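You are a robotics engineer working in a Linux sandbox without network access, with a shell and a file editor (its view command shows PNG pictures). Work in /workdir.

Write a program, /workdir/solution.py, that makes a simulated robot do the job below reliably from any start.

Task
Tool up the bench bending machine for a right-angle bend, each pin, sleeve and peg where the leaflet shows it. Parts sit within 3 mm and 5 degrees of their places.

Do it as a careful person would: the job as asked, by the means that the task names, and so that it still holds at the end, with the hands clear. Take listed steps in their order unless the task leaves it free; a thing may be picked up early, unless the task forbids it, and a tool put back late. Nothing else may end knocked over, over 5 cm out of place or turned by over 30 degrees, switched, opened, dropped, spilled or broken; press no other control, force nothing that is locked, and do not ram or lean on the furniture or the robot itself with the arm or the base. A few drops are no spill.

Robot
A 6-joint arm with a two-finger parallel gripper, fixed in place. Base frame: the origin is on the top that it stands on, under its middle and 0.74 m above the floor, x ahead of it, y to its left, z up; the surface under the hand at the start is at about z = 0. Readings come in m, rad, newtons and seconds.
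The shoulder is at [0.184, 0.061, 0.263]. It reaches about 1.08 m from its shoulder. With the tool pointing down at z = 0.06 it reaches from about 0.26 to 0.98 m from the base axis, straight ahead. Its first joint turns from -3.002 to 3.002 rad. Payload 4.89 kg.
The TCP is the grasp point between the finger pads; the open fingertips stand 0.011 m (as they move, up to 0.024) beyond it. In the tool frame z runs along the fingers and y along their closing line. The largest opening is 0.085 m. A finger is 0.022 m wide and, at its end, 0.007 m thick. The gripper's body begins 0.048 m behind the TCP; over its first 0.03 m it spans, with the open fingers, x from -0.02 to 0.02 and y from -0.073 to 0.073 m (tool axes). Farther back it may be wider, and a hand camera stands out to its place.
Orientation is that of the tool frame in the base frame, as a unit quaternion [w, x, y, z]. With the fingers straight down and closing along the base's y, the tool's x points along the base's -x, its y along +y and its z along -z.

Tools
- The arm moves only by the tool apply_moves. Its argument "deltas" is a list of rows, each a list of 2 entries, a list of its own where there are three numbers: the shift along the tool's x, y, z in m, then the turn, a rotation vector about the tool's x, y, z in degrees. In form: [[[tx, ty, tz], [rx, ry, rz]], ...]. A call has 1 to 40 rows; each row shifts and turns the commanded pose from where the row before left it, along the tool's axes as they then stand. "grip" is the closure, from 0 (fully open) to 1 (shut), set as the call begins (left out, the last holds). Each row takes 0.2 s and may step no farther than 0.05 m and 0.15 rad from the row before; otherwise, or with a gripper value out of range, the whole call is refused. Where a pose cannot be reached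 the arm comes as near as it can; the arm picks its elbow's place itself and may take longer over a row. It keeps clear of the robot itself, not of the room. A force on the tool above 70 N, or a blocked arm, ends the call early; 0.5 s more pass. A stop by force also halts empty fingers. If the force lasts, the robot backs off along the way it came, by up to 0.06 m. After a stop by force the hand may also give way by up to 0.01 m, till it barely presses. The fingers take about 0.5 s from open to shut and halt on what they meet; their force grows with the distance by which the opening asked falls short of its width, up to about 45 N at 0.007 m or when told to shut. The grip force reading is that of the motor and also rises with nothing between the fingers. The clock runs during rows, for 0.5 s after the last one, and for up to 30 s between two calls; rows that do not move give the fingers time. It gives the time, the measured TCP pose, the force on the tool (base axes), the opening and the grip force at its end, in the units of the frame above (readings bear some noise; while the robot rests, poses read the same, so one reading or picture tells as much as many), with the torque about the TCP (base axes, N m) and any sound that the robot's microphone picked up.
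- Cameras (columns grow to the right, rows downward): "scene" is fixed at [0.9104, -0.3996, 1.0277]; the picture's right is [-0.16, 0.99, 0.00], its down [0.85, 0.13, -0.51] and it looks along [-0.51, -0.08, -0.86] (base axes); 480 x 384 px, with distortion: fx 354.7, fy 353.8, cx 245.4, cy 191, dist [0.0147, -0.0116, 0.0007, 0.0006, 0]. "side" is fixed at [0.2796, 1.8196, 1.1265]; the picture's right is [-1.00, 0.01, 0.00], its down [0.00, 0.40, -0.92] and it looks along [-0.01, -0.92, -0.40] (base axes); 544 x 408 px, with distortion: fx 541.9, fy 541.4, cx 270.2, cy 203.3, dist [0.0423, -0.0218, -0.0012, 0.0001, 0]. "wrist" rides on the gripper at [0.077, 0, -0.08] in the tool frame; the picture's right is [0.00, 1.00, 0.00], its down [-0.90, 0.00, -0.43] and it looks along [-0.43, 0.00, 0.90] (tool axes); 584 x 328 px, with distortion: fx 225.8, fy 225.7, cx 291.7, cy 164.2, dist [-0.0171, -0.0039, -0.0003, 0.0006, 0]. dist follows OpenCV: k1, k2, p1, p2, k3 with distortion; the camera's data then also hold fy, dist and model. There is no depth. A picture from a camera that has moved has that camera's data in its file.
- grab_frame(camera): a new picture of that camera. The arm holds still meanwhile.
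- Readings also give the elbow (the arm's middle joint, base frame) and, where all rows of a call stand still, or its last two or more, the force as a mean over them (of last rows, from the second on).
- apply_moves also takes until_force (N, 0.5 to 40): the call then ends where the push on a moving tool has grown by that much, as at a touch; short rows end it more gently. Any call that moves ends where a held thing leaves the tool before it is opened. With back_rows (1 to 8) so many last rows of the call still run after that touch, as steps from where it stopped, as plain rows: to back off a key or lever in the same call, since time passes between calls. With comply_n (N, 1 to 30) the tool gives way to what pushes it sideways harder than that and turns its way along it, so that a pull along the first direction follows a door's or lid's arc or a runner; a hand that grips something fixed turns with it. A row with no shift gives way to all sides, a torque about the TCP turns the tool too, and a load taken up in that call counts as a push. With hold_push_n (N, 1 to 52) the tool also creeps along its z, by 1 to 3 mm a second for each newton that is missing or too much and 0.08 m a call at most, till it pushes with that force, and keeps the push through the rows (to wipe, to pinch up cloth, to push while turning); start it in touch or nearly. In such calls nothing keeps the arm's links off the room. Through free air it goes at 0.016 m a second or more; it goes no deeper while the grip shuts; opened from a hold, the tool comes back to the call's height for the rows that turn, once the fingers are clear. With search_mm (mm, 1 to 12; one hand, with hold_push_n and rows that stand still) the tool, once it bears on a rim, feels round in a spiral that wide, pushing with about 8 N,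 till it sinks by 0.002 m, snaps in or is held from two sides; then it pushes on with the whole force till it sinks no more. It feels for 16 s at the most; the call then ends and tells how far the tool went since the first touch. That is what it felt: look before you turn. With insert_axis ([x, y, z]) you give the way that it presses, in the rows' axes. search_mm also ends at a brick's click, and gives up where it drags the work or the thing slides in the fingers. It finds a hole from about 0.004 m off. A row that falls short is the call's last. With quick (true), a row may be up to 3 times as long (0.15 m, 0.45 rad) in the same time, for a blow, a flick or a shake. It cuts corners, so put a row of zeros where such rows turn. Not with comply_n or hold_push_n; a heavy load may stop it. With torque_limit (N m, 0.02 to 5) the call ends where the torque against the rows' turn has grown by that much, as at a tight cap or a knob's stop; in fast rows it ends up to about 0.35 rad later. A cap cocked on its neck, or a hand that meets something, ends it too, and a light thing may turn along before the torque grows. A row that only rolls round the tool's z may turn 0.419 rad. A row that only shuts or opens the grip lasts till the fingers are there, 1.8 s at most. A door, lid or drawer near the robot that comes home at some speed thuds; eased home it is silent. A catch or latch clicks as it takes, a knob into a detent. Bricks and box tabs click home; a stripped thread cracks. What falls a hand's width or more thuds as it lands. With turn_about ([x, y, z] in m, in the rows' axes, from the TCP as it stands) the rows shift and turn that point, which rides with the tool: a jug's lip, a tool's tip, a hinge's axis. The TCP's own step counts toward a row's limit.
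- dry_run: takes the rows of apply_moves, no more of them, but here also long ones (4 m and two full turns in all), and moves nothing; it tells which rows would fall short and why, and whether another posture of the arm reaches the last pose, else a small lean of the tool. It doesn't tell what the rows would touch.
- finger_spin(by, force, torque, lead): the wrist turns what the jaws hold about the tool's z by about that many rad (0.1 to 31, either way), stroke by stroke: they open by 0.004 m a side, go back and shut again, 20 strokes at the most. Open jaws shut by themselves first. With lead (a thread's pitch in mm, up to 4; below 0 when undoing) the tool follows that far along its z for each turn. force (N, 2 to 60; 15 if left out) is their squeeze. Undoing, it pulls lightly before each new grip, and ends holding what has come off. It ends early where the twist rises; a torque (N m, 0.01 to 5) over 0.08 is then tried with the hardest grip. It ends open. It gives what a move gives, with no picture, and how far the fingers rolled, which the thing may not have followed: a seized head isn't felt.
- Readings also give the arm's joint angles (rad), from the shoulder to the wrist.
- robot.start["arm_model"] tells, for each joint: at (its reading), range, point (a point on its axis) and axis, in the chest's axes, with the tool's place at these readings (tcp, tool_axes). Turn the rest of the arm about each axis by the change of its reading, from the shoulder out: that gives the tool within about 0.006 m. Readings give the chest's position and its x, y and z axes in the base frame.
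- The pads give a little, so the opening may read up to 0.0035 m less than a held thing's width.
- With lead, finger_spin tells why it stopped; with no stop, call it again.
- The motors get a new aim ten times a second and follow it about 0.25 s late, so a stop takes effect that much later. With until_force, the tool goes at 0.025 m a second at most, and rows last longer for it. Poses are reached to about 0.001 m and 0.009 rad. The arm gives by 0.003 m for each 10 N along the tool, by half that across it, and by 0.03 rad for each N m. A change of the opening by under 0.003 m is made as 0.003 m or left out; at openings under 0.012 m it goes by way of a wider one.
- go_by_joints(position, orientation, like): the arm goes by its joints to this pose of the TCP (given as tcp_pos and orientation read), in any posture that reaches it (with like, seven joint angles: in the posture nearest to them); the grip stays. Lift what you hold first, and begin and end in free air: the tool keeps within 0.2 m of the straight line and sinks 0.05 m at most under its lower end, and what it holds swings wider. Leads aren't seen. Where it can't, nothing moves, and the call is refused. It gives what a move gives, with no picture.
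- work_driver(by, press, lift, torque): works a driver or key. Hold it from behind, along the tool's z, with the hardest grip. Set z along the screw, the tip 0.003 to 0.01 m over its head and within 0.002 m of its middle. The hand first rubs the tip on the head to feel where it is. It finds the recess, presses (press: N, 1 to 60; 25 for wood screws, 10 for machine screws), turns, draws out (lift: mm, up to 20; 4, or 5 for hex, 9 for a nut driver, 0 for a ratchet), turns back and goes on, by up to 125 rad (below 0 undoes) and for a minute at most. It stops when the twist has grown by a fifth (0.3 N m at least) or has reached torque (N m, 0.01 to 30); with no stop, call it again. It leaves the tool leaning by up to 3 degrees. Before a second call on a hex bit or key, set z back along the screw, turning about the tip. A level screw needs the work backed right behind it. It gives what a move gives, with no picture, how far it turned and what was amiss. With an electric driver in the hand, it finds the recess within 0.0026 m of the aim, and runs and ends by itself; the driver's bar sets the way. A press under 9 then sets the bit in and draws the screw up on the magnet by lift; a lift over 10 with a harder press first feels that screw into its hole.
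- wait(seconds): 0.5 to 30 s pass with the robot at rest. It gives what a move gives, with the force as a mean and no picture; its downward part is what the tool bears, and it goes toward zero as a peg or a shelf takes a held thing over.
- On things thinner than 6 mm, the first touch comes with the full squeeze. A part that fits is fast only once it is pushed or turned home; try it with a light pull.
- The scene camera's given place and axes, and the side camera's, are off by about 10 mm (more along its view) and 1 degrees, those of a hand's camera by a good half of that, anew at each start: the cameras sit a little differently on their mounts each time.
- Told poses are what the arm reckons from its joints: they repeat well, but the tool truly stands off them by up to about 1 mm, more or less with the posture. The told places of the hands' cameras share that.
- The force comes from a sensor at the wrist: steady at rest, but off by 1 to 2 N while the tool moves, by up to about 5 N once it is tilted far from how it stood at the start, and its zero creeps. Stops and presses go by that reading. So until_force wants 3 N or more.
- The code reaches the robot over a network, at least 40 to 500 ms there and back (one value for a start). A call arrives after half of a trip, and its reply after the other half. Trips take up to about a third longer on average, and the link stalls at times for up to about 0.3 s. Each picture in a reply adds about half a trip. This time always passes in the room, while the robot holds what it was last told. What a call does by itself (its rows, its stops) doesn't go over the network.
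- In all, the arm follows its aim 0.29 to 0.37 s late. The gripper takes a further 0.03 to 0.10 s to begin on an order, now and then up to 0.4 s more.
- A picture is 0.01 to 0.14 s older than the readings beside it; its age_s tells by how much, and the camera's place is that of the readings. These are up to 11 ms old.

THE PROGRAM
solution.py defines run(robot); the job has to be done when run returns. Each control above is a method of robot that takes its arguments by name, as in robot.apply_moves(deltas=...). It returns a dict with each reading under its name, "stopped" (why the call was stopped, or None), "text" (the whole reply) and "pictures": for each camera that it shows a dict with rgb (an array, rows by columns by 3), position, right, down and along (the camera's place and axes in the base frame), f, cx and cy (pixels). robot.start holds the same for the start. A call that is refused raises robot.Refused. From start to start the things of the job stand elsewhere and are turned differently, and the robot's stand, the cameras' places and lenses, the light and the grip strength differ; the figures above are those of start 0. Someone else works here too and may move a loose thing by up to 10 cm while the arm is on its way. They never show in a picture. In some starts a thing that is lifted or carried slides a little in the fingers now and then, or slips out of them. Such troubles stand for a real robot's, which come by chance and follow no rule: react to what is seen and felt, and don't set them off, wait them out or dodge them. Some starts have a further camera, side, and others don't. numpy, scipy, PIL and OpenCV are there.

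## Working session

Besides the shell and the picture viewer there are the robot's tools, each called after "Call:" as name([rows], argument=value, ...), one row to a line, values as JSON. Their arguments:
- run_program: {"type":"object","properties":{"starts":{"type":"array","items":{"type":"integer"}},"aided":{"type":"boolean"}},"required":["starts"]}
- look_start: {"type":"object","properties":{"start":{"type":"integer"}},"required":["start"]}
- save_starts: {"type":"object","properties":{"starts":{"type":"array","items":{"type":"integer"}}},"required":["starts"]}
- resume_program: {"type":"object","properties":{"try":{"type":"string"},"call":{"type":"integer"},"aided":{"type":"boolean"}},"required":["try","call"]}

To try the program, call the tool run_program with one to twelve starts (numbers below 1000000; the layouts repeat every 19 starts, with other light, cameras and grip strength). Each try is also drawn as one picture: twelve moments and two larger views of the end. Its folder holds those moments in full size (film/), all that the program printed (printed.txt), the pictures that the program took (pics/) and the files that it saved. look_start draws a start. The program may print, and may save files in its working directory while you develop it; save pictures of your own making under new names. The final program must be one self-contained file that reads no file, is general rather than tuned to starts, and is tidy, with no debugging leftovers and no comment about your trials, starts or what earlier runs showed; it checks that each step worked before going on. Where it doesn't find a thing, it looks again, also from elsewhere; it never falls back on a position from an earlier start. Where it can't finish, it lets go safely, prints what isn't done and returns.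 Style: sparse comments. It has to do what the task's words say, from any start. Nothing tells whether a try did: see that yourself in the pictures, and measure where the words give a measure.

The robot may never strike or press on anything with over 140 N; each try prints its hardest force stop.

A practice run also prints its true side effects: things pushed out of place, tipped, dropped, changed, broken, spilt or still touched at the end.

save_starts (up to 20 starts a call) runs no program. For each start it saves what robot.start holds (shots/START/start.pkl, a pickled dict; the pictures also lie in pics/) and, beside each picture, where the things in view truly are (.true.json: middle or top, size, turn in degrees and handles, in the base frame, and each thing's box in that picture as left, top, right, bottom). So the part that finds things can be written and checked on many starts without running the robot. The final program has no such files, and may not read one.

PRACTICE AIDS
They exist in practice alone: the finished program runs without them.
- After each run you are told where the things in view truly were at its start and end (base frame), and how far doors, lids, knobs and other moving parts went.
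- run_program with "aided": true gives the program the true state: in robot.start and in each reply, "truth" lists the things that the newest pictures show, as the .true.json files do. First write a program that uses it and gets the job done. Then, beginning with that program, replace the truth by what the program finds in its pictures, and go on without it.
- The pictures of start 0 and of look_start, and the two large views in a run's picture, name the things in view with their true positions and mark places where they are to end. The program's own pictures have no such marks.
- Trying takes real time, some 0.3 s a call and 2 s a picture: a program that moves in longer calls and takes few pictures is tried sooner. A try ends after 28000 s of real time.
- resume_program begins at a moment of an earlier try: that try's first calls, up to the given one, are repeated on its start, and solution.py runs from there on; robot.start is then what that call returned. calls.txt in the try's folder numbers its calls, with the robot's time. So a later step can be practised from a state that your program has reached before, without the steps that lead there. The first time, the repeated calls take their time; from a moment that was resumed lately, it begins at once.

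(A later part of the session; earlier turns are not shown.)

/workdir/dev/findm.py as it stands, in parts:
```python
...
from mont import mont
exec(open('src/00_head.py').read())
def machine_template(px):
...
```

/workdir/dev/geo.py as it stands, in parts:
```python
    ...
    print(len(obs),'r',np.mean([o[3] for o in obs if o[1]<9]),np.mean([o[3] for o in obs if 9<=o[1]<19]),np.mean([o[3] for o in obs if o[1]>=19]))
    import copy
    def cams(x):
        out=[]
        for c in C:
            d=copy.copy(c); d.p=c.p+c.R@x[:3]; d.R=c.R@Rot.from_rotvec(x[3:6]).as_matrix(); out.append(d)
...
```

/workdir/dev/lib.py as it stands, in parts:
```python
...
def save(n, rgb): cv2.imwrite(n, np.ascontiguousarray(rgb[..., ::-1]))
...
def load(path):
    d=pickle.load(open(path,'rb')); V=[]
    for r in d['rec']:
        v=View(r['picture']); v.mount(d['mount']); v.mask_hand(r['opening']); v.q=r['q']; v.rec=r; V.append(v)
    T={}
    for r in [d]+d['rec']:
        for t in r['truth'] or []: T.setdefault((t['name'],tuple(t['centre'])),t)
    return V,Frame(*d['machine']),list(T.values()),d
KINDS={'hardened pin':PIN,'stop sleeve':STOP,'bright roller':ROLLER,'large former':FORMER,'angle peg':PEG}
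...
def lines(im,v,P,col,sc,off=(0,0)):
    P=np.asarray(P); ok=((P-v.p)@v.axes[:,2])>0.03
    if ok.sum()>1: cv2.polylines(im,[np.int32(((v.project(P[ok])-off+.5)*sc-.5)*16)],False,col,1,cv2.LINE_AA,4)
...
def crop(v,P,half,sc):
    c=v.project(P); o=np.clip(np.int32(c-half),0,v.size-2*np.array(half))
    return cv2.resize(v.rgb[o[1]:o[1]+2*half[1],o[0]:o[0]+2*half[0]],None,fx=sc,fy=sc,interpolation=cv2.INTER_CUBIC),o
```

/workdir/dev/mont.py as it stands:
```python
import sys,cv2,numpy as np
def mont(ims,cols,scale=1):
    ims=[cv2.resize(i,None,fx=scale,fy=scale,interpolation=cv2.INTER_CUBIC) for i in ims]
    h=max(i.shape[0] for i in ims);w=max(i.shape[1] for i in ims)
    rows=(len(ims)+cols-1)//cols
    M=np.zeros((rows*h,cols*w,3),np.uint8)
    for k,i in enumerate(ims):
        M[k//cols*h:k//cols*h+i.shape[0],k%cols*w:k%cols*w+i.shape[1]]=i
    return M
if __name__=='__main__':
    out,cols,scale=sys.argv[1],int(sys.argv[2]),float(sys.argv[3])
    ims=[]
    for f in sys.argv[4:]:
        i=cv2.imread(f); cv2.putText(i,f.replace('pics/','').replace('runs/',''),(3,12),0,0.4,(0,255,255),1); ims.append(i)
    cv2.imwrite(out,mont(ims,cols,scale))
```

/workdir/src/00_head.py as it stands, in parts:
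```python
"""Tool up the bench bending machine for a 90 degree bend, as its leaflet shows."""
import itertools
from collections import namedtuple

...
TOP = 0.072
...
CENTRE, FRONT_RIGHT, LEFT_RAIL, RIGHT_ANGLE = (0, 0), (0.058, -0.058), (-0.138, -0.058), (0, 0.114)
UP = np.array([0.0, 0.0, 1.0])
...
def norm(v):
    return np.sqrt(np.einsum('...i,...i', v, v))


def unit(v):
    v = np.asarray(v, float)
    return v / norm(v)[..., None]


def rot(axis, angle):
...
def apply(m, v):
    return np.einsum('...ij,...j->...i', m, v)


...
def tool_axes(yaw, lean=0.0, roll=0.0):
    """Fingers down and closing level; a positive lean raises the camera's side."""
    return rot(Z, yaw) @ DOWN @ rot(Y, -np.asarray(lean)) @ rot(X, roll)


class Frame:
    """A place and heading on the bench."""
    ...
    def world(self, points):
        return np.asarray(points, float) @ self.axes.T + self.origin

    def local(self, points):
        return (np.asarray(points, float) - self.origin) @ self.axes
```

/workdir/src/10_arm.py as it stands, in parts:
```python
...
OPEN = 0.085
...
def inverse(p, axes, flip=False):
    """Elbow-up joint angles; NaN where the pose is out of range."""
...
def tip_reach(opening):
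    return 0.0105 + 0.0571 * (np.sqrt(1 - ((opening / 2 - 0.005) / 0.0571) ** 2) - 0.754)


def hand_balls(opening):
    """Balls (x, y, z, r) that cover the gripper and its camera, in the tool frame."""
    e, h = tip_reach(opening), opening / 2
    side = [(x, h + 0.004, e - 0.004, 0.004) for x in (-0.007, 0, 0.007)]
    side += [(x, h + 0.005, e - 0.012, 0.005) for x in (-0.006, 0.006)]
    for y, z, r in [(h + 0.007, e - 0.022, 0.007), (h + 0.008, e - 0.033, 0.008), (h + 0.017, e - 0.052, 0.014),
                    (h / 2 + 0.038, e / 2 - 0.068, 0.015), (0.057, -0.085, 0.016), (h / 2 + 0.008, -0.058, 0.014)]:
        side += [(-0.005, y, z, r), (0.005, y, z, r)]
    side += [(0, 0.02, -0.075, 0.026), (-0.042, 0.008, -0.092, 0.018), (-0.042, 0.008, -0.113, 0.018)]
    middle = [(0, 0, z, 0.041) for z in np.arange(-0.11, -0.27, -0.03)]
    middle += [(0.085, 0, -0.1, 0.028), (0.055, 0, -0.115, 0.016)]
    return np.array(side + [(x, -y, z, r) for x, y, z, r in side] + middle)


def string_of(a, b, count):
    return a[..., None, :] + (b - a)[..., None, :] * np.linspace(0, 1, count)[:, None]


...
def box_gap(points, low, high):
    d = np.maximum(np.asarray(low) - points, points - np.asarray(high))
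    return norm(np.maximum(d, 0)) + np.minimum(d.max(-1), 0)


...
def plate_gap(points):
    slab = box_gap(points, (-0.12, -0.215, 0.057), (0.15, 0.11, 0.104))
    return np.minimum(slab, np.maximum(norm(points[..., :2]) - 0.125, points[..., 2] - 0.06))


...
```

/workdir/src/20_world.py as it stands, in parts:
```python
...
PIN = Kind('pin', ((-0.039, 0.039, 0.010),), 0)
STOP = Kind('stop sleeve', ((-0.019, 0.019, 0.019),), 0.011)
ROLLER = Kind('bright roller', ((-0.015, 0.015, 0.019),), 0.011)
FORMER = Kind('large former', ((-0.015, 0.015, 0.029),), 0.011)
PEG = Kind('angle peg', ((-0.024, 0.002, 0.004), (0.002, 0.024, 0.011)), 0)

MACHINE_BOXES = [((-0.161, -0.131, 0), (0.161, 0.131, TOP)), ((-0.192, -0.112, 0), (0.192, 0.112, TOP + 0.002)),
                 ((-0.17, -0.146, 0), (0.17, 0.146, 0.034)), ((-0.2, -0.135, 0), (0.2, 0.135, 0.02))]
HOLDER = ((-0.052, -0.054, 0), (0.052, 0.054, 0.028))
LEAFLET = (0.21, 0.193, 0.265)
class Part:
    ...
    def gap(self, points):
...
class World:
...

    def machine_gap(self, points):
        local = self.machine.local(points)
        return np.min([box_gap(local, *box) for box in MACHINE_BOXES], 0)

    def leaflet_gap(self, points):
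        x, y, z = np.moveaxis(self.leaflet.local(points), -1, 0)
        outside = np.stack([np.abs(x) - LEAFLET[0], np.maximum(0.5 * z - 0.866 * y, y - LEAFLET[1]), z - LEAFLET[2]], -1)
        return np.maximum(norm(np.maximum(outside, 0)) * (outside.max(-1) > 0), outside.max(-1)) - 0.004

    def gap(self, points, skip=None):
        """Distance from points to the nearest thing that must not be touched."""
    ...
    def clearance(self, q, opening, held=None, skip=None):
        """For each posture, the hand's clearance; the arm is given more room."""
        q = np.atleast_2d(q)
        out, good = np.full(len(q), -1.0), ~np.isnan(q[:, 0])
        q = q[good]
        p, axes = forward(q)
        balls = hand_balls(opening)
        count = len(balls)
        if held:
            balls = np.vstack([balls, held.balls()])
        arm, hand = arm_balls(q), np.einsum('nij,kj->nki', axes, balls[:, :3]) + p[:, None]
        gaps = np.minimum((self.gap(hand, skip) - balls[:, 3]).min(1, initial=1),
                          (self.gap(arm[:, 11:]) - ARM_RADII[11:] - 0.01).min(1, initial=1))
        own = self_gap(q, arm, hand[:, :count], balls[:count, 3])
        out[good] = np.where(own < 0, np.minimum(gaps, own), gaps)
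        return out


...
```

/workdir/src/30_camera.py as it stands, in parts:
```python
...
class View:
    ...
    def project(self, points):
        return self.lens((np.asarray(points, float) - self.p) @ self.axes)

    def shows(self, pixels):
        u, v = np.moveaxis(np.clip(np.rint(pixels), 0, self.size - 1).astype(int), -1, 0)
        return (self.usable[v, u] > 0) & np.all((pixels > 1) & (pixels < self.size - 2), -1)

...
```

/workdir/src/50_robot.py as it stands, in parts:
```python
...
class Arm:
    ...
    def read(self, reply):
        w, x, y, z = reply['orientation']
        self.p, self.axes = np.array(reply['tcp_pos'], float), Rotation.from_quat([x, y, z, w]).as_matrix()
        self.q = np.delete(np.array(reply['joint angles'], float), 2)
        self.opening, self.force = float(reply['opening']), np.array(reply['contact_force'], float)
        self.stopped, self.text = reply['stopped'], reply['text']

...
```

View /workdir/tmp/a.png

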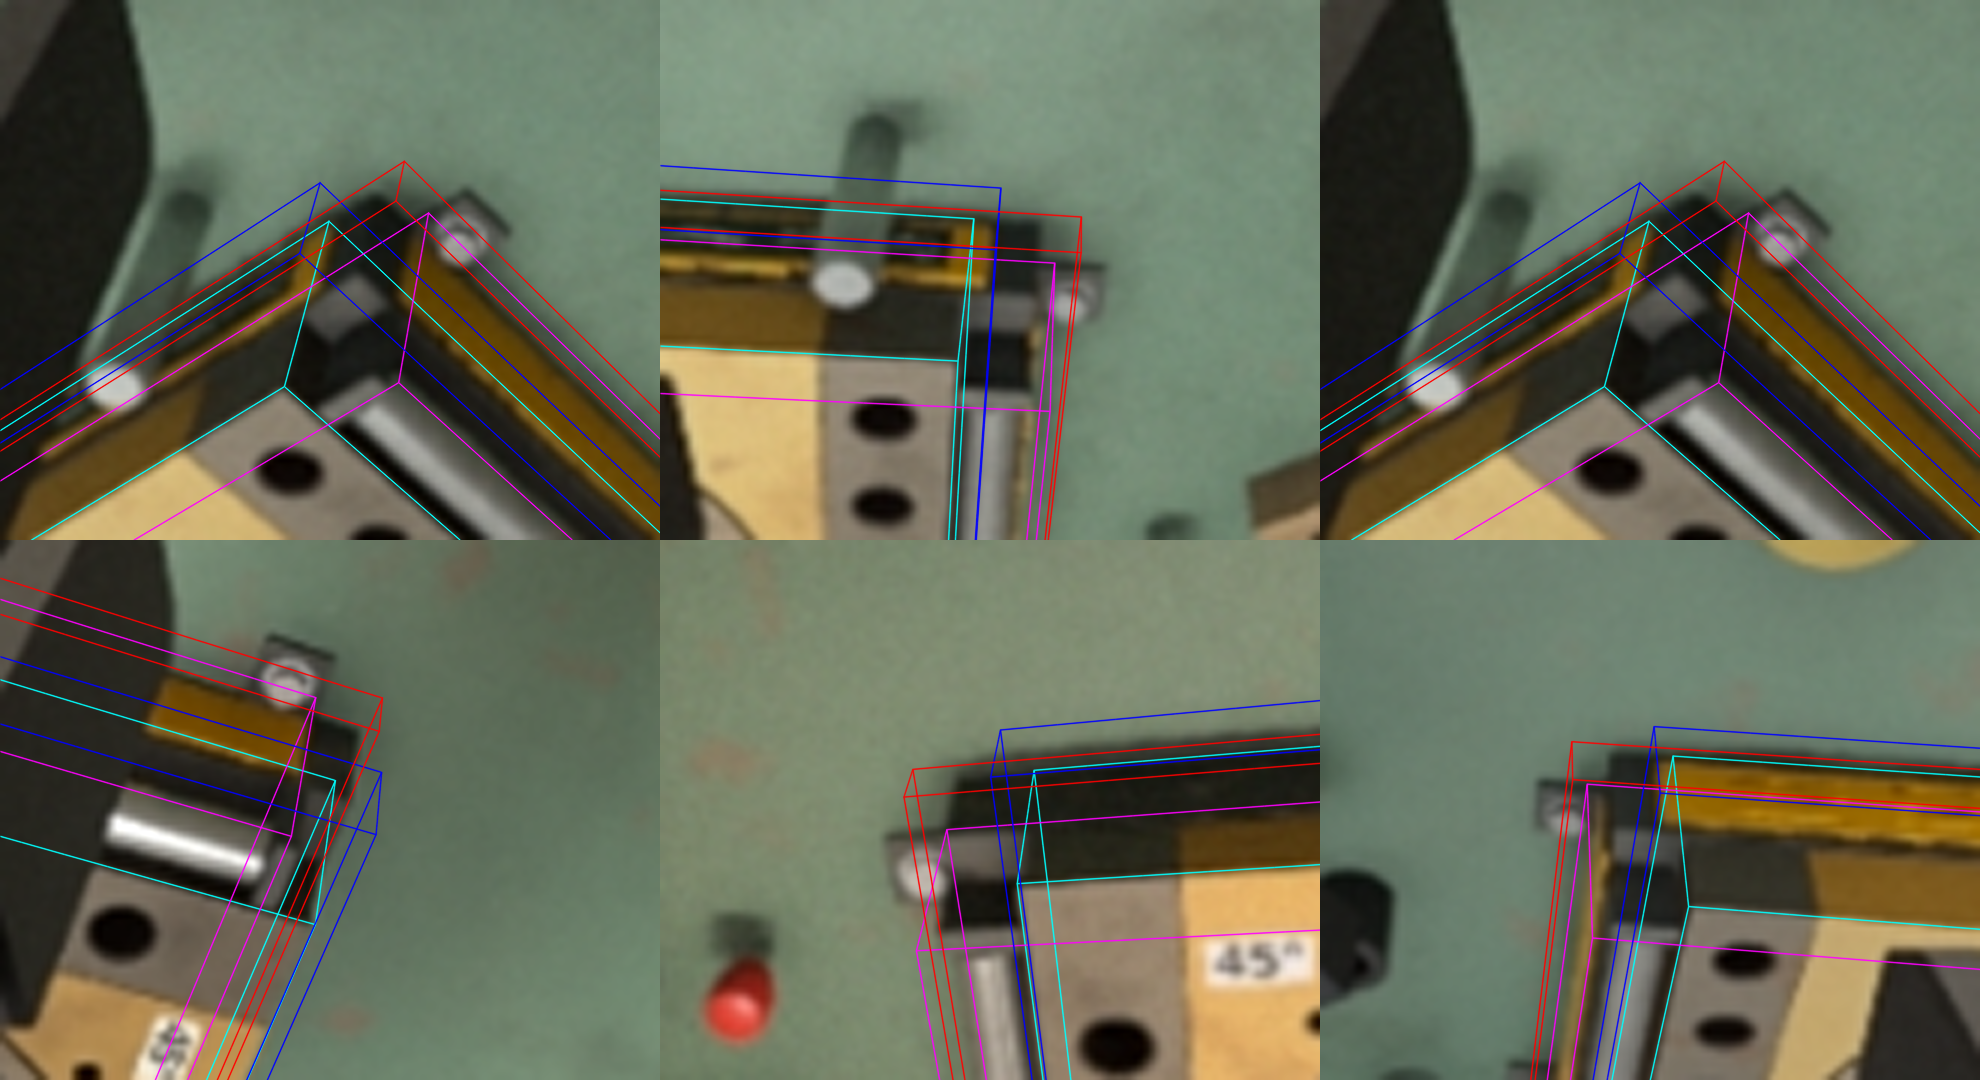

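```bash
cd /workdir && python3 - <<'E'
s=open('src/20_world.py').read()
a=s.index('MACHINE_BOXES ='); b=s.index('HOLDER =')
s=s[:a]+'''# One quarter of the machine: top, roller, base and foot.
MACHINE_BOXES = [((-1, -1, 0), (0.161, 0.131, TOP)), ((-1, -1, 0), (0.188, 0.119, TOP)),
                 ((-1, -1, 0), (0.188, 0.135, 0.044)), ((0.1, 0.084, 0), (0.213, 0.114, 0.016))]
'''+s[b:]
s=s.replace('''        local = self.machine.local(points)
        return np.min([box_gap(local, *box)''','''        local = np.abs(self.machine.local(points))
        return np.min([box_gap(local, *box)''')
open('src/20_world.py','w').write(s)
E
cat > src/25_grasp.py <<'E'
# ---------------------------------------------------------------- grasps

# way: tool poses from free air to the grasp or place; entry: the posture at its beginning.
Grasp = namedtuple('Grasp', 'cost way entry width held')
Place = namedtuple('Place', 'cost way entry width')
PAD_WIDTH, PAD_LENGTH = 0.022, 0.0375
HEADROOM = 0.09


def purchase(held):
    """Length of the line along which the pads bear on a part, given in the tool frame."""
    low, high, radius = held.kind.stack[-1]
    line = held.centre + np.arange(low + 0.001, high - 0.001, 0.001)[:, None] * held.axis
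    behind = tip_reach(2 * radius) - line[:, 2]
    return 0.001 * np.sum((np.abs(line[:, 0]) < PAD_WIDTH / 2) & (behind > 0) & (behind < PAD_LENGTH))


def lowest(p, axes, opening, held=None):
    balls = np.vstack([hand_balls(opening)] + ([held.balls()] if held else []))
    return p[..., 2] + (axes[..., 2, :] @ balls[:, :3].T - balls[:, 3]).min(-1)


def way_clearance(world, points, axes, flip, opening, held=None, skip=None):
    """Least clearance along a polyline that the tool follows without turning."""
    line = np.vstack([np.linspace(a, b, int(norm(b - a) / 0.008) + 2) for a, b in zip(points, points[1:])])
    q = inverse(line, np.broadcast_to(axes, (len(line), 3, 3)), flip)
    if not np.abs(np.diff(q, axis=0)).max() < 0.3:
        return -1.0
    return world.clearance(q, opening, held, skip).min()


def strain(q):
    """Cost of awkward postures."""
    return 0.15 * np.maximum(np.abs(q[..., 5]) - 2, 0) + 0.5 * np.maximum(0.6 - np.abs(np.sin(q[..., 4])), 0) + 2.0 * (q[..., 4] < 0)


def shortfall(clearance):
    return 1.5 * np.maximum(1 - clearance / 0.012, 0) ** 2


def grasps(world, part, wanted, flips=(False,), lift=0.005):
    """Ways to take a part, best first. wanted prices the angle between fingers and part."""
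    low, high, radius = part.kind.stack[-1]
    if abs(part.axis[2]) > 0.7:
        yaws = np.radians(np.arange(0, 360, 7.5))
    else:
        yaws = np.arctan2(part.axis[1], part.axis[0]) + np.array([0, np.pi])
    spots = np.arange(high - 0.006, max(low, high - 0.06), -0.005)
    options = np.array(list(itertools.product(yaws, np.radians(np.r_[-60:66:7.5]), spots, (0.004, 0.009, 0.014, 0.019), flips)))
    yaw, lean, spot, depth, flip = options.T
    axes = tool_axes(yaw, lean)
    p = part.centre + spot[:, None] * part.axis - depth[:, None] * axes[..., 2]
    inward = np.einsum('nij,i->nj', axes, part.axis)
    centres = depth[:, None] * UP - spot[:, None] * inward
    shapes, index = np.unique(np.c_[centres, inward].round(5) + 0.0, axis=0, return_inverse=True)
    bearing = np.array([purchase(Part(part.kind, s[:3], s[3:])) for s in shapes])[index.ravel()]
    q = inverse(p, axes, flip > 0)
    cost = wanted(inward, centres) + 0.5 * np.abs(lean) + strain(q) + 2.5 * np.maximum(1 - bearing / min(high - low, 0.03), 0) ** 2
    cost += 0.004 * np.abs(depth - 0.009) / 0.005
    keep = np.isfinite(cost) & (bearing > 0.009) & (lowest(p, axes, 2 * radius) > 0.002)
    queue = []
    for spare in (0.024, 0.012):
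        width = min(2 * radius + spare, OPEN)
        for chunk in np.array_split(np.flatnonzero(keep)[np.argsort(cost[keep])], 12):
            if len(queue) > 300 and cost[chunk[:1]] > sorted(c for c, *_ in queue)[300]:
                break
            room = np.minimum(world.clearance(q[chunk], width, skip=part), world.clearance(q[chunk], 2 * radius, skip=part))
            queue += [(cost[k] + shortfall(r) + 0.25 * (spare < 0.02), k, width) for k, r in zip(chunk, room) if r > 0.0015]
    found = []
    for price, k, width in sorted(queue)[:400]:
        held = Part(part.kind, centres[k], inward[k])
        hand = hand_balls(2 * radius)[18:]
        if (held.gap(hand[:, :3]) - hand[:, 3])[hand[:, 2] < -0.04].min() < 0.004:
            continue
        raised = p[k] + lift * UP
        rise = max(HEADROOM - lowest(raised, axes[k], width), 0.03)
        for penalty, share, back in ((0, 1, UP), (0.05, 1, -axes[k, :, 2]), (0.1, 1, unit(UP - axes[k, :, 2])),
                                     (0.4, 0.55, UP), (0.45, 0.55, -axes[k, :, 2])):
            way = [raised + back * share * rise / max(back[2], 0.6), raised, p[k]]
            room = way_clearance(world, way, axes[k], flip[k] > 0, width, skip=part)
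            if room > 0.0015 and way_clearance(world, way[:2], axes[k], flip[k] > 0, 2 * radius, held, part) > 0.001:
                entry = inverse(way[0], axes[k], flip[k] > 0)
                found.append(Grasp(cost[k] + penalty + shortfall(room) + 0.25 * (width < 2 * radius + 0.02),
                                   [(point, axes[k]) for point in way], entry, width, held))
                break
        if len(found) >= 25:
            break
    return sorted(found, key=lambda grasp: grasp.cost)


def places(world, held, goal, depth, skip=None, near=None):
    """Ways to set a held part down as goal, best first; depth is how far it slides in."""
    across = unit(np.cross(held.axis, [0, 1, 0]))
    own = np.c_[across, np.cross(held.axis, across), held.axis]
    if abs(goal.axis[2]) > 0.7:
        targets = rot(Z, np.radians(np.arange(0, 360, 10))) @ np.diag([1, goal.axis[2], goal.axis[2]])
    else:
        targets = np.array([np.c_[s * UP, np.cross(goal.axis, s * UP), goal.axis] for s in (1, -1)])
    axes = targets @ own.T
    p = goal.centre - axes @ held.centre
    q = inverse(p, axes)
    width = min(2 * held.radius + 0.016, OPEN)
    room = np.minimum(world.clearance(q, width, skip=skip), world.clearance(q, 2 * held.radius, skip=skip))
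    cost = strain(q) + shortfall(room) + (0.1 * norm(q - near) if near is not None else 0)
    found = []
    for k in np.argsort(cost):
        way = [p[k] + (depth + 0.03) * UP, p[k] + (depth + 0.008) * UP, p[k]]
        if room[k] > 0.0005 and way_clearance(world, way, axes[k], False, width, skip=skip) > 0.0005:
            found.append(Place(cost[k], [(point, axes[k]) for point in way], inverse(way[0], axes[k]), width))
            if len(found) == 3:
                break
    return found


E
cat >> dev/lib.py <<'E'
def true_part(t):
    yaw,tilt=np.radians(t['yaw']),np.radians(t['tilt'])
    ax=UP if t['tilt']<45 else -UP if t['tilt']>135 else np.array([np.cos(yaw),np.sin(yaw),0])
    return Part(KINDS[t['name']],t['centre'],ax)
def true_world(M,T):
    w=World(M); w.ceiling=0; seen=[]
    for t in T:
        if t['name'] in KINDS:
            if all(norm(p.centre-t['centre'])>.005 for p in w.parts): w.parts.append(true_part(t))
        elif t['name']=='pin holder': w.holder=Frame(*t['centre'][:2],np.radians(t['yaw']))
        elif t['name']=='leaflet':
            f=Frame(*t['centre'][:2],np.radians(t['yaw'])); w.leaflet=Frame(*f.world([0,-.0965,0])[:2],f.yaw)
    return w
E
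python3 - <<'E'
exec(open('/workdir/dev/lib.py').read())
ims=[]
for s in (10,12,17,18,4,11):
    V,M,T,d=load('tmp/sv%d.pkl'%s); w=true_world(M,T)
    for p in w.parts:
        if (p.kind is PEG and s!=10) or abs(p.axis[2])<.5:
            vs=sorted(V,key=lambda v:norm(v.p-p.centre)+(1-v.shows(v.project(p.centre)))+w.machine_gap(np.linspace(p.centre,v.p,30)).min().clip(-1,0)*-100)[:2]
            for v in vs:
                im,o=crop(v,p.centre,(30,30),6); lines(im,v,[p.centre,p.centre+.04*p.axis],(0,255,255),6,o); ims.append(im)
save('tmp/a.png',mont(ims,4,1))
E
```

```text
(no output)
```

View /workdir/tmp/a.png

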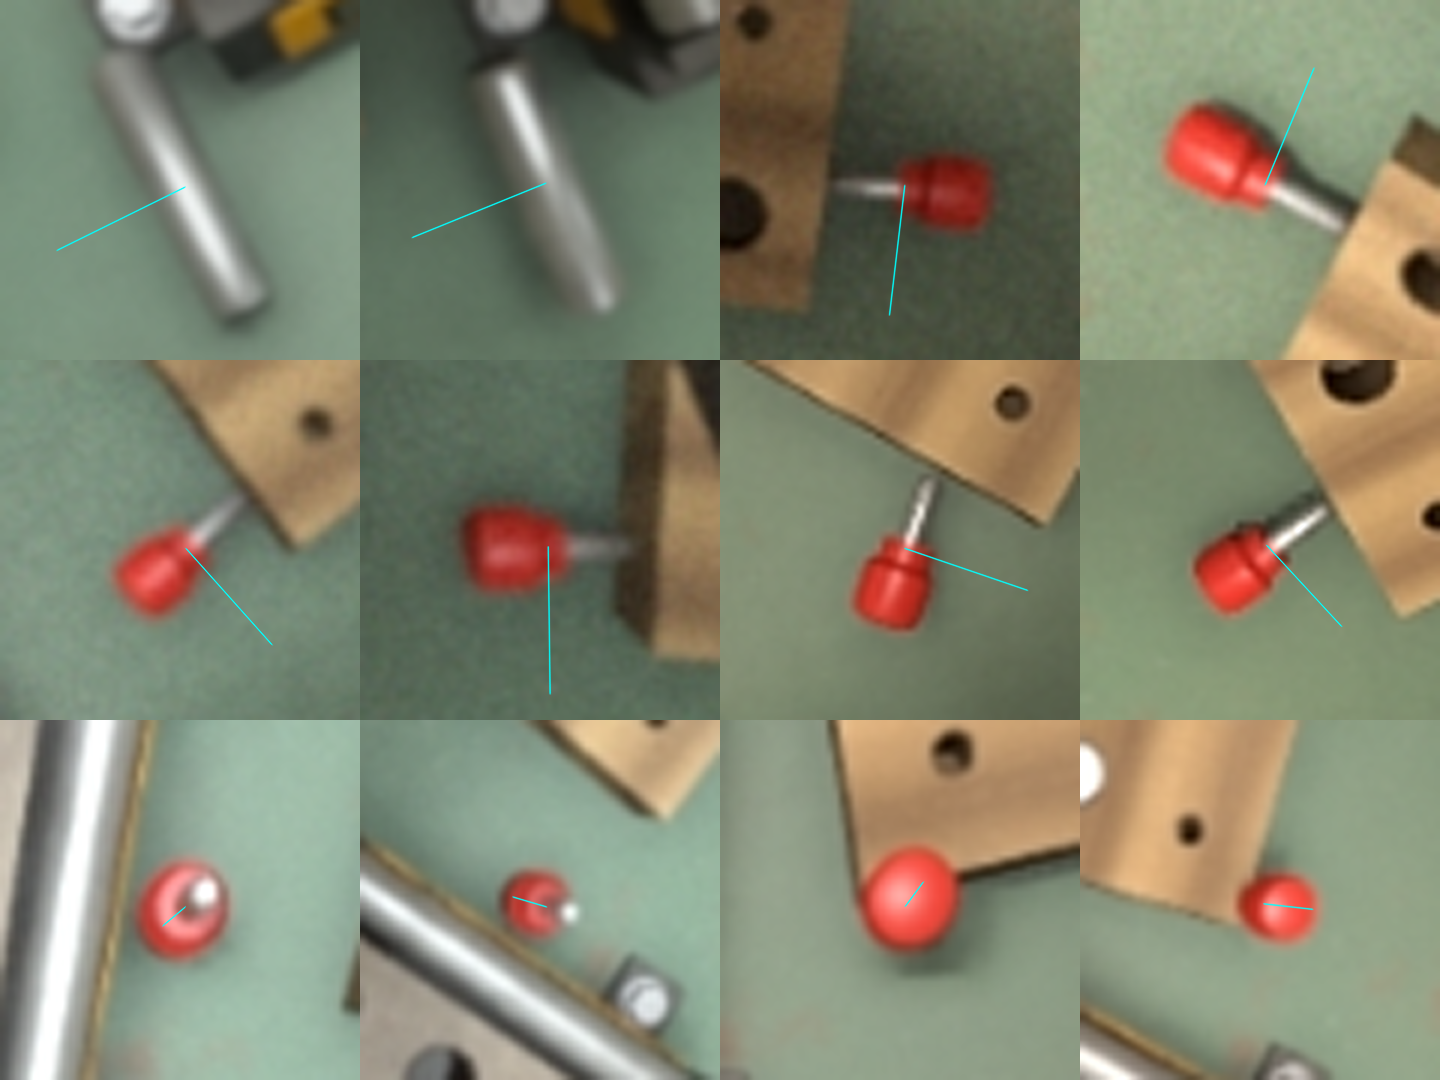

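```bash
cd /workdir && python3 - <<'E'
s=open('src/20_world.py').read()
s=s.replace("((-0.024, 0.002, 0.004), (0.002, 0.024, 0.011))","((-0.024, -0.002, 0.004), (-0.002, 0.005, 0.008), (0.005, 0.024, 0.011))")
open('src/20_world.py','w').write(s)
s=open('dev/lib.py').read()
s=s.replace("np.array([np.cos(yaw),np.sin(yaw),0])","np.array([np.sin(yaw),-np.cos(yaw),0])*(-1 if t['centre'][1]>.5 else 1)")
open('dev/lib.py','w').write(s)
E
cat >> src/25_grasp.py <<'E'
def lean_price(goal_axis):
    """Prices a grasp by how far the hand will lean once the part's axis is goal_axis."""
    def price(inward):
        lean = np.arctan2(inward[:, 0], -inward[:, 2])
        if abs(goal_axis[2]) < 0.7:
            lean = np.abs(lean) - np.pi / 2
            return np.where(np.abs(lean) < 0.95, 0.6 * np.abs(lean), np.inf)
        return np.where((lean > -0.95) & (lean < 1.15), 0.6 * np.abs(lean), np.inf)
    return price


def plan_transfer(world, part, goal, depth, skip=None, flips=(False,)):
    """(grasp, place) pairs that bring a part to its goal, best first."""
    ends = [part.axis]
    if part.kind is not PEG and abs(part.axis[2]) < 0.7:
        ends.append(-part.axis)
    boxed = world.holder and box_gap(world.holder.local(part.centre - part.half * UP), *HOLDER) < 0.012
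    pairs = []
    for axis in ends:
        part.axis = axis
        for grasp in grasps(world, part, lean_price(goal.axis), flips, 0.032 if boxed else 0.005):
            if len(pairs) >= 3 and grasp.cost > sorted(cost for cost, *_ in pairs)[2]:
                break
            world.parts.remove(part)
            for place in places(world, grasp.held, goal, depth, skip, grasp.entry)[:1]:
                pairs.append((grasp.cost + place.cost, grasp, place))
            world.parts.append(part)
    return sorted(pairs, key=lambda pair: pair[0])


E
sed -i 's/cost = wanted(inward, centres)/cost = wanted(inward)/' src/25_grasp.py
cat > dev/feas.py <<'E'
exec(open('/workdir/dev/lib.py').read())
STEPS=[(PIN,CENTRE),(PIN,FRONT_RIGHT),(PIN,LEFT_RAIL),(STOP,LEFT_RAIL),(ROLLER,FRONT_RIGHT),(FORMER,CENTRE),(PEG,RIGHT_ANGLE)]
for s in (map(int,sys.argv[1:]) if sys.argv[1:] else range(19)):
    V,M,T,d=load('tmp/sv%d.pkl'%s); w=true_world(M,T); done=[]; out=[]; t0=time.time()
    for kind,xy in STEPS:
        z,depth={PIN:(TOP-.03+.039,.03),PEG:(TOP+.002,.022)}.get(kind,(TOP+kind.stack[0][1],.048))
        goal=Part(kind,M.world([*xy,z]))
        best=None
        for p in [p for p in w.parts if p.kind is kind and p not in done]:
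            g=goal if p.axis[2]>-.5 else Part(kind,M.world([0,-.25,.011]),[1,0,0])
            r=plan_transfer(w,p,g,depth if g is goal else 0); fl=''
            if not r: r=plan_transfer(w,p,g,depth,flips=(True,)); fl='F'
            if r and (best is None or r[0][0]<best[0][0]): best=r[0],p,fl
        if best:
            (c,g,pl),p,fl=best; ax=g.way[-1][1]
            out.append('%s%s %.1f l%d q1 %.1f b%d'%(fl,kind.name[-4:],c,np.degrees(np.arcsin(ax[2,0])),g.entry[0],purchase(g.held)*1000) if c>.6 else 'ok')
        else: out.append(kind.name[-4:]+' NONE')
        w.parts.remove(p); w.parts.append(goal); done.append(goal)
    print(s,'%.0fs'%(time.time()-t0),' | '.join(out),flush=True)
E
python3 dev/feas.py
```

```text
0 16s ok | ok | ok | eeve 2.6 l37 q1 -1.9 b16 | ller 1.0 l-22 q1 -0.9 b19 | ok | ok
1 14s ok | ok | ok | eeve 1.1 l45 q1 -1.8 b27 | ok | rmer 1.1 l29 q1 -1.9 b22 |  peg 0.7 l0 q1 -1.5 b17
2 18s ok | ok | Fpin 3.2 l45 q1 -0.9 b30 | ok | ok | rmer 1.1 l-29 q1 -1.9 b22 | ok
3 15s ok | ok | ok | eeve 1.1 l45 q1 -1.8 b27 | ller 1.9 l29 q1 -1.8 b15 | ok | ok
4 16s ok | ok | ok | eeve NONE | ok | rmer 2.2 l29 q1 -1.9 b10 |  peg 4.2 l-37 q1 -1.3 b9
5 17s ok | ok | ok | eeve 2.8 l37 q1 -1.8 b9 | ller 1.9 l29 q1 -1.7 b15 | Frmer 3.7 l45 q1 -1.8 b19 |  peg 0.6 l0 q1 -1.2 b17
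6 19s ok | ok | ok | Feeve 3.5 l45 q1 -1.9 b27 | ok | rmer NONE | F peg 3.2 l22 q1 -1.6 b16
7 15s ok | ok | ok | eeve 1.3 l29 q1 -1.8 b20 | ok | Frmer 3.6 l37 q1 -2.0 b23 |  peg 0.7 l0 q1 -1.6 b17
8 12s ok | ok | ok | ok | ller 1.7 l52 q1 -1.7 b18 | rmer 0.9 l14 q1 -1.7 b20 |  peg 0.7 l0 q1 -1.2 b17
9 14s ok | ok | ok | eeve 1.3 l45 q1 -1.8 b25 | ok | rmer 2.2 l29 q1 -1.8 b11 |  peg 0.7 l0 q1 -1.1 b17
10 10s ok | ok | pin NONE | eeve 1.0 l29 q1 -1.7 b24 | ller 0.7 l-7 q1 -1.2 b18 | ok |  peg NONE
11 15s ok | ok | ok | eeve 1.0 l37 q1 -1.9 b27 | ok | rmer 1.1 l22 q1 -1.7 b16 | ok
12 11s ok | ok | ok | eeve 0.8 l22 q1 -0.0 b25 | ller 0.9 l14 q1 -0.4 b19 | rmer 0.7 l-7 q1 0.1 b20 |  peg NONE
13 17s ok | ok | ok | eeve 2.7 l37 q1 -1.9 b9 | ller 1.0 l22 q1 -1.8 b19 | ok | ok
14 15s ok | ok | ok | eeve 1.7 l29 q1 -1.9 b20 | ller 2.1 l52 q1 -1.9 b18 | ok | ok
15 14s ok | ok | ok | eeve 0.7 l22 q1 -1.7 b25 | ller 0.8 l14 q1 -1.8 b19 | ok | ok
16 16s ok | ok | ok | eeve 2.7 l37 q1 -1.8 b9 | Fller 4.3 l22 q1 -1.9 b14 | rmer 0.7 l7 q1 -1.1 b20 |  peg 0.6 l0 q1 -1.2 b17
17 14s ok | ok | ok | eeve 0.7 l22 q1 -1.9 b25 | ller 1.2 l37 q1 -1.8 b22 | rmer 1.3 l29 q1 -1.9 b16 |  peg NONE
18 13s ok | ok | ok | eeve 0.7 l22 q1 -1.8 b25 | ller 1.4 l45 q1 -1.7 b20 | ok |  peg NONE
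```

```bash
cd /workdir && cat > src/25_grasp.py <<'E'
# ---------------------------------------------------------------- grasps

# way: tool poses from free air to the grasp or place; entry: the posture at its beginning.
Grasp = namedtuple('Grasp', 'cost way entry width held')
Place = namedtuple('Place', 'cost way entry width')
PAD_WIDTH, PAD_LENGTH = 0.022, 0.0375
HEADROOM = 0.09


def purchase(held):
    """Length of the line along which the pads bear on a part, given in the tool frame."""
    low, high, radius = held.kind.stack[-1]
    line = held.centre + np.arange(low + 0.001, high - 0.0009, 0.001)[:, None] * held.axis
    behind = tip_reach(2 * radius) - line[:, 2]
    return 0.001 * np.sum((np.abs(line[:, 0]) < PAD_WIDTH / 2) & (behind > 0) & (behind < PAD_LENGTH))


def lowest(p, axes, opening, held=None):
    balls = np.vstack([hand_balls(opening)] + ([held.balls()] if held else []))
    return p[..., 2] + (axes[..., 2, :] @ balls[:, :3].T - balls[:, 3]).min(-1)


def way_clearance(world, ways, axes, flip, opening, held=None, skip=None):
    """Least clearance along each of the polylines, which the tool follows without turning."""
    line = np.concatenate([string_of(ways[:, k], ways[:, k + 1], int(norm(ways[:, k] - ways[:, k + 1]).max(initial=0) / 0.012) + 2)
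                           for k in range(ways.shape[1] - 1)], 1)
    q = inverse(line, np.broadcast_to(axes[:, None], line.shape + (3,)), np.reshape(flip, (-1, 1)))
    smooth = np.abs(np.diff(q, axis=1)).max((1, 2)) < 0.3
    room = np.full(len(ways), -1.0)
    room[smooth] = world.clearance(q[smooth].reshape(-1, 6), opening, held, skip).reshape(-1, line.shape[1]).min(1)
    return room


def strain(q):
    """Cost of awkward postures."""
    near_limit = 0.15 * np.maximum(np.abs(q[..., 5]) - 2, 0) + 0.5 * np.maximum(0.6 - np.abs(np.sin(q[..., 4])), 0)
    return near_limit + 0.3 * np.maximum(0.9 - q[..., 2], 0) + 2.0 * (q[..., 4] < 0)


def shortfall(clearance):
    return 1.5 * np.maximum(1 - clearance / 0.012, 0) ** 2


def holds(part, axes):
    """A few distinct ways for the part to lie between the pads: (cost, part in the tool frame)."""
    low, high, radius = part.kind.stack[-1]
    axis = axes.T @ part.axis
    across, hand = np.cross(axis, [0, 1, 0]), hand_balls(2 * radius)
    hand = hand[hand[:, 2] < -0.04]
    ranked = []
    for along, off in itertools.product(np.arange(high + 0.018, max(low, high - 0.05) - 0.012, -0.003), np.arange(-0.018, 0.019, 0.002)):
        held = Part(part.kind, [0, 0, 0.007] - along * axis - off * across, axis)
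        bearing = purchase(held)
        if bearing > 0.0095:
            cost = 2.5 * max(1 - bearing / min(high - low - 0.001, 0.03), 0) ** 2 + 25 * abs(off) + 2 * (high - along)
            ranked.append((cost, along, off, held))
    floor, chosen = lowest(np.zeros(3), axes, 2 * radius), []
    for cost, along, off, held in sorted(ranked, key=lambda hold: hold[0]):
        if (floor + (part.centre - axes @ held.centre)[2] > 0.002 and len(chosen) < 7
                and all(norm(held.centre - other.centre) > 0.0055 for _, other in chosen)
                and (held.gap(hand[:, :3]) - hand[:, 3]).min() > 0.004):
            chosen.append((cost, held))
    return chosen


def grasps(world, part, price, flips, lift):
    """Yields ways to take a part, best first; price is that of the part's axis in the tool frame."""
    if abs(part.axis[2]) > 0.7:
        headings = [np.radians(np.arange(0, 360, 7.5))]
    else:
        headings = np.arctan2(part.axis[1], part.axis[0]) + np.array([[0], [np.pi]])
    options = []
    for yaws, lean in itertools.product(headings, np.radians(np.arange(-60, 68, 7.5))):
        axes = tool_axes(yaws[0], lean)
        extra = price(axes.T @ part.axis) + 0.5 * abs(lean)
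        if np.isfinite(extra):
            options += [(cost + extra, yaw, lean, flip, held) for cost, held in holds(part, axes) for yaw in yaws for flip in flips]
    if not options:
        return
    cost, yaw, lean, flip, held = map(np.array, zip(*options))
    axes, shut = tool_axes(yaw, lean), 2 * part.radius
    p = part.centre - apply(axes, np.array([h.centre for h in held]))
    cost = cost + strain(inverse(p, axes, flip))
    order, found = np.argsort(cost)[:np.isfinite(cost).sum()], []
    while len(order) or found:
        if found and (not len(order) or found[0].cost < cost[order[0]]):
            yield found.pop(0)
            continue
        chunk, order = order[:120], order[120:]
        chunk = chunk[world.clearance(inverse(p[chunk], axes[chunk], flip[chunk]), shut, skip=part) > 0.001]
        for spare, extra in ((0.024, 0), (0.012, 0.25)):
            width = min(shut + spare, OPEN)
            k = chunk[world.clearance(inverse(p[chunk], axes[chunk], flip[chunk]), width, skip=part) > 0.0015]
            for penalty, share, slant in ((0, 1, 0), (0.05, 1, 1), (0.1, 1, 0.5), (0.4, 0.5, 0), (0.45, 0.5, 1), (0.5, 0.5, 0.5)):
                raised, back = p[k] + lift * UP, unit((1 - slant) * UP - slant * axes[k, :, 2])
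                rise = share * np.maximum(HEADROOM - lowest(raised, axes[k], width), 0.04) / np.maximum(back[:, 2], 0.6)
                ways = np.stack([raised + back * rise[:, None], raised, p[k]], 1)
                rooms = way_clearance(world, ways, axes[k], flip[k], width, skip=part)
                rooms[rooms > 0.0015] *= [way_clearance(world, way[None, :2], axes[[i]], flip[i], shut, held[i], part)[0] > 0.001
                                          for i, way in zip(k[rooms > 0.0015], ways[rooms > 0.0015])]
                found += [Grasp(cost[i] + extra + penalty + shortfall(room), [(point, axes[i]) for point in way],
                                inverse(way[0], axes[i], flip[i]), width, held[i])
                          for i, way, room in zip(k, ways, rooms) if room > 0.0015]
                k = k[rooms <= 0.0015]
        found.sort(key=lambda grasp: grasp.cost)


def places(world, held, goal, depth, near, skip=None):
    """Ways to set a held part down as goal, turned any way about the vertical; best first."""
    across = unit(np.cross(held.axis, [0, 1, 0]))
    own = np.c_[across, np.cross(held.axis, across), held.axis]
    spins = rot(Z, np.radians(np.arange(0, 360, 10)))
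    axes = (spins if goal.axis[2] > 0.7 else np.vstack([spins @ rot(Y, np.pi / 2), spins @ rot(Y, np.pi / 2) @ rot(Z, np.pi)])) @ own.T
    p = goal.centre - axes @ held.centre
    ways = p[:, None] + np.array([[depth + 0.03], [depth + 0.008], [0]]) * UP
    width = min(2 * held.radius + 0.014, OPEN)
    room = np.minimum(way_clearance(world, ways[:, ::2], axes, False, width, skip=skip),
                      world.clearance(inverse(p, axes), 2 * held.radius, skip=skip))
    entries = inverse(ways[:, 0], axes)
    cost = strain(entries) + shortfall(room) + 0.1 * norm(entries - near)
    return [Place(cost[k], [(point, axes[k]) for point in ways[k]], entries[k], width) for k in np.argsort(cost) if room[k] > 0.0003]


def plan_transfer(world, part, goal, depth, skip=None, flips=(False, True)):
    """Yields pairs of grasp and place that bring a part to its goal."""
    def price(axis):
        lean = np.arctan2(axis[0], -axis[2])
        if goal.axis[2] < 0.7:
            lean = -abs(abs(lean) - np.pi / 2)
        return 0.6 * abs(lean) if -0.95 < lean < 1.2 else np.inf

    boxed = world.holder and box_gap(world.holder.local(part.centre - part.half * UP), *HOLDER) < 0.012
    rest = world.without(part)
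    ends = (1, -1) if part.kind is not PEG and abs(part.axis[2]) < 0.7 else (1,)
    twins = [Part(part.kind, part.centre, end * part.axis) for end in ends]
    streams = [grasps(rest.including(twin), twin, price, flips, 0.032 if boxed and abs(part.axis[2]) > 0.7 else 0.005) for twin in twins]
    known, pairs = {}, []
    for grasp in heapq.merge(*streams, key=lambda grasp: grasp.cost):
        while pairs and pairs[0][0] < grasp.cost + 0.3:
            yield pairs.pop(0)
        if known.get(id(grasp.held), True):
            known[id(grasp.held)] = options = places(rest, grasp.held, goal, depth, grasp.entry, skip)
            pairs += [(grasp.cost + place.cost, grasp, place) for place in options[:1]]
            pairs.sort(key=lambda pair: pair[0])
    yield from pairs


E
python3 - <<'E'
s=open('src/00_head.py').read()
s=s.replace("import itertools\n","import copy\nimport heapq\nimport itertools\n")
open('src/00_head.py','w').write(s)
s=open('src/20_world.py').read()
s=s.replace('''    def machine_gap(self''','''    def without(self, part):
        other = copy.copy(self)
        other.parts = [each for each in self.parts if each is not part]
        return other

    def including(self, part):
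        other = self.without(part)
        other.parts.append(part)
        return other

    def machine_gap(self''')
s=s.replace('''        local = self.machine.local(points)
        gaps = [points[..., 2] - self.ceiling, 0.38 - local[..., 1], local[..., 0] + 0.64,
                self.machine_gap(points), plate_gap(points) - 0.003]
        if self.holder:
            gaps.append(box_gap(self.holder.local(points), *HOLDER))
        if self.leaflet:
            gaps.append(self.leaflet_gap(points))
        return np.min(gaps + [part.gap(points) for part in self.parts if part is not skip], 0)
''','''        local = self.machine.local(points)
        gaps = np.min([points[..., 2] - self.ceiling, 0.38 - local[..., 1], local[..., 0] + 0.64], 0)
        things = [(self.machine.origin, 0.25, self.machine_gap), (np.zeros(3), 0.29, lambda at: plate_gap(at) - 0.003)]
        things += [(part.centre, 0.04, part.gap) for part in self.parts if part is not skip]
        if self.holder:
            things.append((self.holder.origin, 0.08, lambda at: box_gap(self.holder.local(at), *HOLDER)))
        if self.leaflet:
            things.append((self.leaflet.world([0, 0.1, 0.1]), 0.29, self.leaflet_gap))
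        for centre, size, gap in things:
            near = norm(points - centre) < size + 0.09
            if near.any():
                gaps[near] = np.minimum(gaps[near], gap(points[near]))
        return gaps
''')
s=s.replace('''        q = q[good]
''','''        q = q[good]
        if not len(q):
            return out
''')
open('src/20_world.py','w').write(s)
s=open('dev/feas.py').read()
s=s.replace("""r=plan_transfer(w,p,g,depth if g is goal else 0); fl=''
            if not r: r=plan_transfer(w,p,g,depth,flips=(True,)); fl='F'
""","""r=list(itertools.islice(plan_transfer(w,p,g,depth if g is goal else 0),1)); fl='F' if r and r[0][1].entry[4]<0 else ''
""").replace("c>.6","c>1.2")
open('dev/feas.py','w').write(s)
E
(python3 dev/feas.py 0 1 2 3 4 5 6 7 8 9 > tmp/f1.txt &  python3 dev/feas.py 10 11 12 13 14 15 16 17 18 > tmp/f2.txt; wait; cat tmp/f1.txt tmp/f2.txt)
```

```text
0 7s ok | ok | ok | Feeve 3.4 l22 q1 -1.9 b23 | ok | ok | ok
1 9s ok | ok | ok | eeve 1.2 l45 q1 -1.9 b26 | ok | ok | ok
2 6s ok | ok | ok | ok | ok | ok | ok
3 7s ok | ok | ok | ok | ller 1.5 l29 q1 -1.9 b15 | ok | ok
4 8s ok | ok | ok | Feeve 3.7 l-14 q1 -1.9 b23 | ok | Frmer 3.3 l22 q1 -1.8 b20 |  peg 3.8 l45 q1 -1.3 b12
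5 8s ok | ok | ok | Feeve 3.1 l22 q1 -2.0 b29 | ller 1.7 l29 q1 -1.7 b15 | Frmer 3.6 l45 q1 -1.8 b21 | ok
6 8s ok | ok | ok | Feeve 3.6 l45 q1 -1.9 b26 | ok | Frmer 4.4 l29 q1 -2.0 b15 | ok
7 8s ok | ok | ok | eeve 1.2 l29 q1 -1.8 b24 | ok | rmer 3.1 l59 q1 -1.9 b24 | ok
8 9s ok | ok | ok | ok | ller 1.6 l52 q1 -1.7 b21 | ok | ok
9 11s ok | ok | ok | eeve 1.4 l45 q1 -1.8 b26 | ok | rmer 1.8 l29 q1 -1.9 b15 | ok
10 12s ok | ok | pin NONE | ok | ok | ok |  peg NONE
11 8s ok | ok | ok | ok | ok | ok | ok
12 9s ok | ok | ok | ok | ok | ok |  peg NONE
13 6s ok | ok | ok | Feeve 3.1 l22 q1 -1.9 b29 | ok | ok | ok
14 8s ok | ok | ok | Feeve 3.1 l22 q1 -1.9 b23 | ller 2.1 l52 q1 -1.9 b21 | ok | ok
15 10s ok | ok | ok | ok | ok | ok | ok
16 13s ok | ok | ok | Feeve 3.2 l29 q1 -1.9 b24 | Fller 4.0 l22 q1 -1.9 b20 | ok | ok
17 8s ok | ok | ok | ok | ller 1.4 l45 q1 -1.7 b21 | rmer 1.7 l29 q1 -1.9 b17 |  peg NONE
18 7s ok | ok | ok | ok | ller 1.4 l45 q1 -1.7 b21 | ok |  peg NONE
```

```bash
cd /workdir && python3 - <<'E'
s=open('src/25_grasp.py').read()
s=s.replace("""                rooms[rooms > 0.0015] *= [way_clearance(world, way[None, :2], axes[[i]], flip[i], shut, held[i], part)[0] > 0.001
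                                          for i, way in zip(k[rooms > 0.0015], ways[rooms > 0.0015])]
""","""                rooms *= comes_free(world, part, ways[:, :2] - p[k, None])
""")
s=s.replace("""def strain(q):""","""def comes_free(world, part, shifts):
    \"\"\"Whether the part, shifted from shifts[:, 1] on to shifts[:, 0], runs into nothing.\"\"\"
    balls = part.balls()
    gaps = (world.gap(string_of(shifts[:, 1], shifts[:, 0], 12)[:, :, None] + balls[:, :3], part) - balls[:, 3]).min(-1)
    return gaps.min(1) > np.minimum(gaps[:, 0] - 0.0005, 0.001)


def strain(q):""")
s=s.replace("def way_clearance(world, ways, axes, flip, opening, held=None, skip=None)","def way_clearance(world, ways, axes, flip, opening, skip=None)")
s=s.replace("reshape(-1, 6), opening, held, skip)","reshape(-1, 6), opening, skip=skip)")
s=s.replace(""" + 0.3 * np.maximum(0.9 - q[..., 2], 0) + 2.0 * (q[..., 4] < 0)""",""" + 0.3 * np.maximum(0.9 - q[..., 2], 0) + 0.5 * (q[..., 4] < 0)""")
s=s.replace("""    width = min(2 * held.radius + 0.014, OPEN)
    room = np.minimum(way_clearance(world, ways[:, ::2], axes, False, width, skip=skip),
                      world.clearance(inverse(p, axes), 2 * held.radius, skip=skip))
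    entries = inverse(ways[:, 0], axes)
""","""    width, flip = min(2 * held.radius + 0.014, OPEN), near[4] < 0
    room = np.minimum(way_clearance(world, ways[:, ::2], axes, flip, width, skip),
                      world.clearance(inverse(p, axes, flip), 2 * held.radius, skip=skip))
    entries = inverse(ways[:, 0], axes, flip)
""")
s=s.replace("""        if known.get(id(grasp.held), True):
            known[id(grasp.held)] = options""","""        key = id(grasp.held), grasp.entry[4] < 0
        if known.get(key, True):
            known[key] = options""")
open('src/25_grasp.py','w').write(s)
s=open('src/10_arm.py').read()
s=s.replace("""    side += [(x, h + 0.005, e - 0.012, 0.005) for x in (-0.006, 0.006)]
""","""    side += [(x, h + 0.005, e - 0.012, 0.005) for x in (-0.006, 0.006)]
    side += [(x, h + y, e - 0.001, 0.001) for x in (-0.01, 0.01) for y in (0.001, 0.006)]
""")
open('src/10_arm.py','w').write(s)
E
(python3 dev/feas.py 0 1 2 3 4 5 6 7 8 9 > tmp/f1.txt &  python3 dev/feas.py 10 11 12 13 14 15 16 17 18 > tmp/f2.txt; wait; cat tmp/f1.txt tmp/f2.txt)
```

```text
0 7s ok | ok | ok | Feeve 2.1 l22 q1 -1.9 b23 | ok | ok | ok
1 7s ok | ok | ok | eeve 1.2 l45 q1 -1.8 b26 | ok | ok | ok
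2 6s ok | ok | ok | ok | ok | ok | ok
3 8s ok | ok | ok | ok | ller 1.5 l29 q1 -1.9 b15 | ok | ok
4 8s ok | ok | ok | Feeve 2.6 l14 q1 -1.9 b23 | ok | Frmer 2.0 l22 q1 -1.8 b20 |  peg NONE
5 10s ok | ok | ok | Feeve 1.9 l22 q1 -2.0 b29 | ller 1.7 l29 q1 -1.7 b15 | Frmer 2.4 l45 q1 -1.8 b18 | ok
6 8s ok | ok | ok | Feeve 2.2 l45 q1 -1.9 b26 | ok | Frmer 3.0 l29 q1 -2.0 b15 | ok
7 9s ok | ok | ok | eeve 1.2 l29 q1 -1.8 b24 | ok | Frmer 2.3 l37 q1 -2.0 b18 | ok
8 6s ok | ok | ok | ok | ller 1.6 l52 q1 -1.7 b21 | ok | ok
9 9s ok | ok | ok | eeve 1.4 l45 q1 -1.8 b26 | ok | Frmer 2.0 l22 q1 -1.9 b20 | ok
10 6s ok | ok | pin 2.2 l-22 q1 0.1 b23 | eeve 1.3 l29 q1 -1.7 b26 | ok | ok |  peg NONE
11 6s ok | ok | ok | ok | ok | ok | ok
12 4s ok | ok | ok | ok | ok | ok |  peg NONE
13 5s ok | ok | ok | Feeve 1.8 l22 q1 -1.9 b23 | ok | ok | ok
14 9s ok | ok | ok | eeve 1.5 l29 q1 -1.9 b18 | ller 2.0 l52 q1 -1.9 b21 | ok | ok
15 6s ok | ok | ok | ok | ok | ok | ok
16 11s ok | ok | ok | Feeve 1.9 l29 q1 -1.9 b24 | Fller 2.7 l22 q1 -1.9 b14 | ok | ok
17 8s ok | ok | ok | ok | ller 1.4 l45 q1 -1.7 b21 | rmer 1.8 l29 q1 -1.9 b17 |  peg NONE
18 5s ok | ok | ok | ok | ller 1.4 l45 q1 -1.7 b21 | ok |  peg NONE
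```

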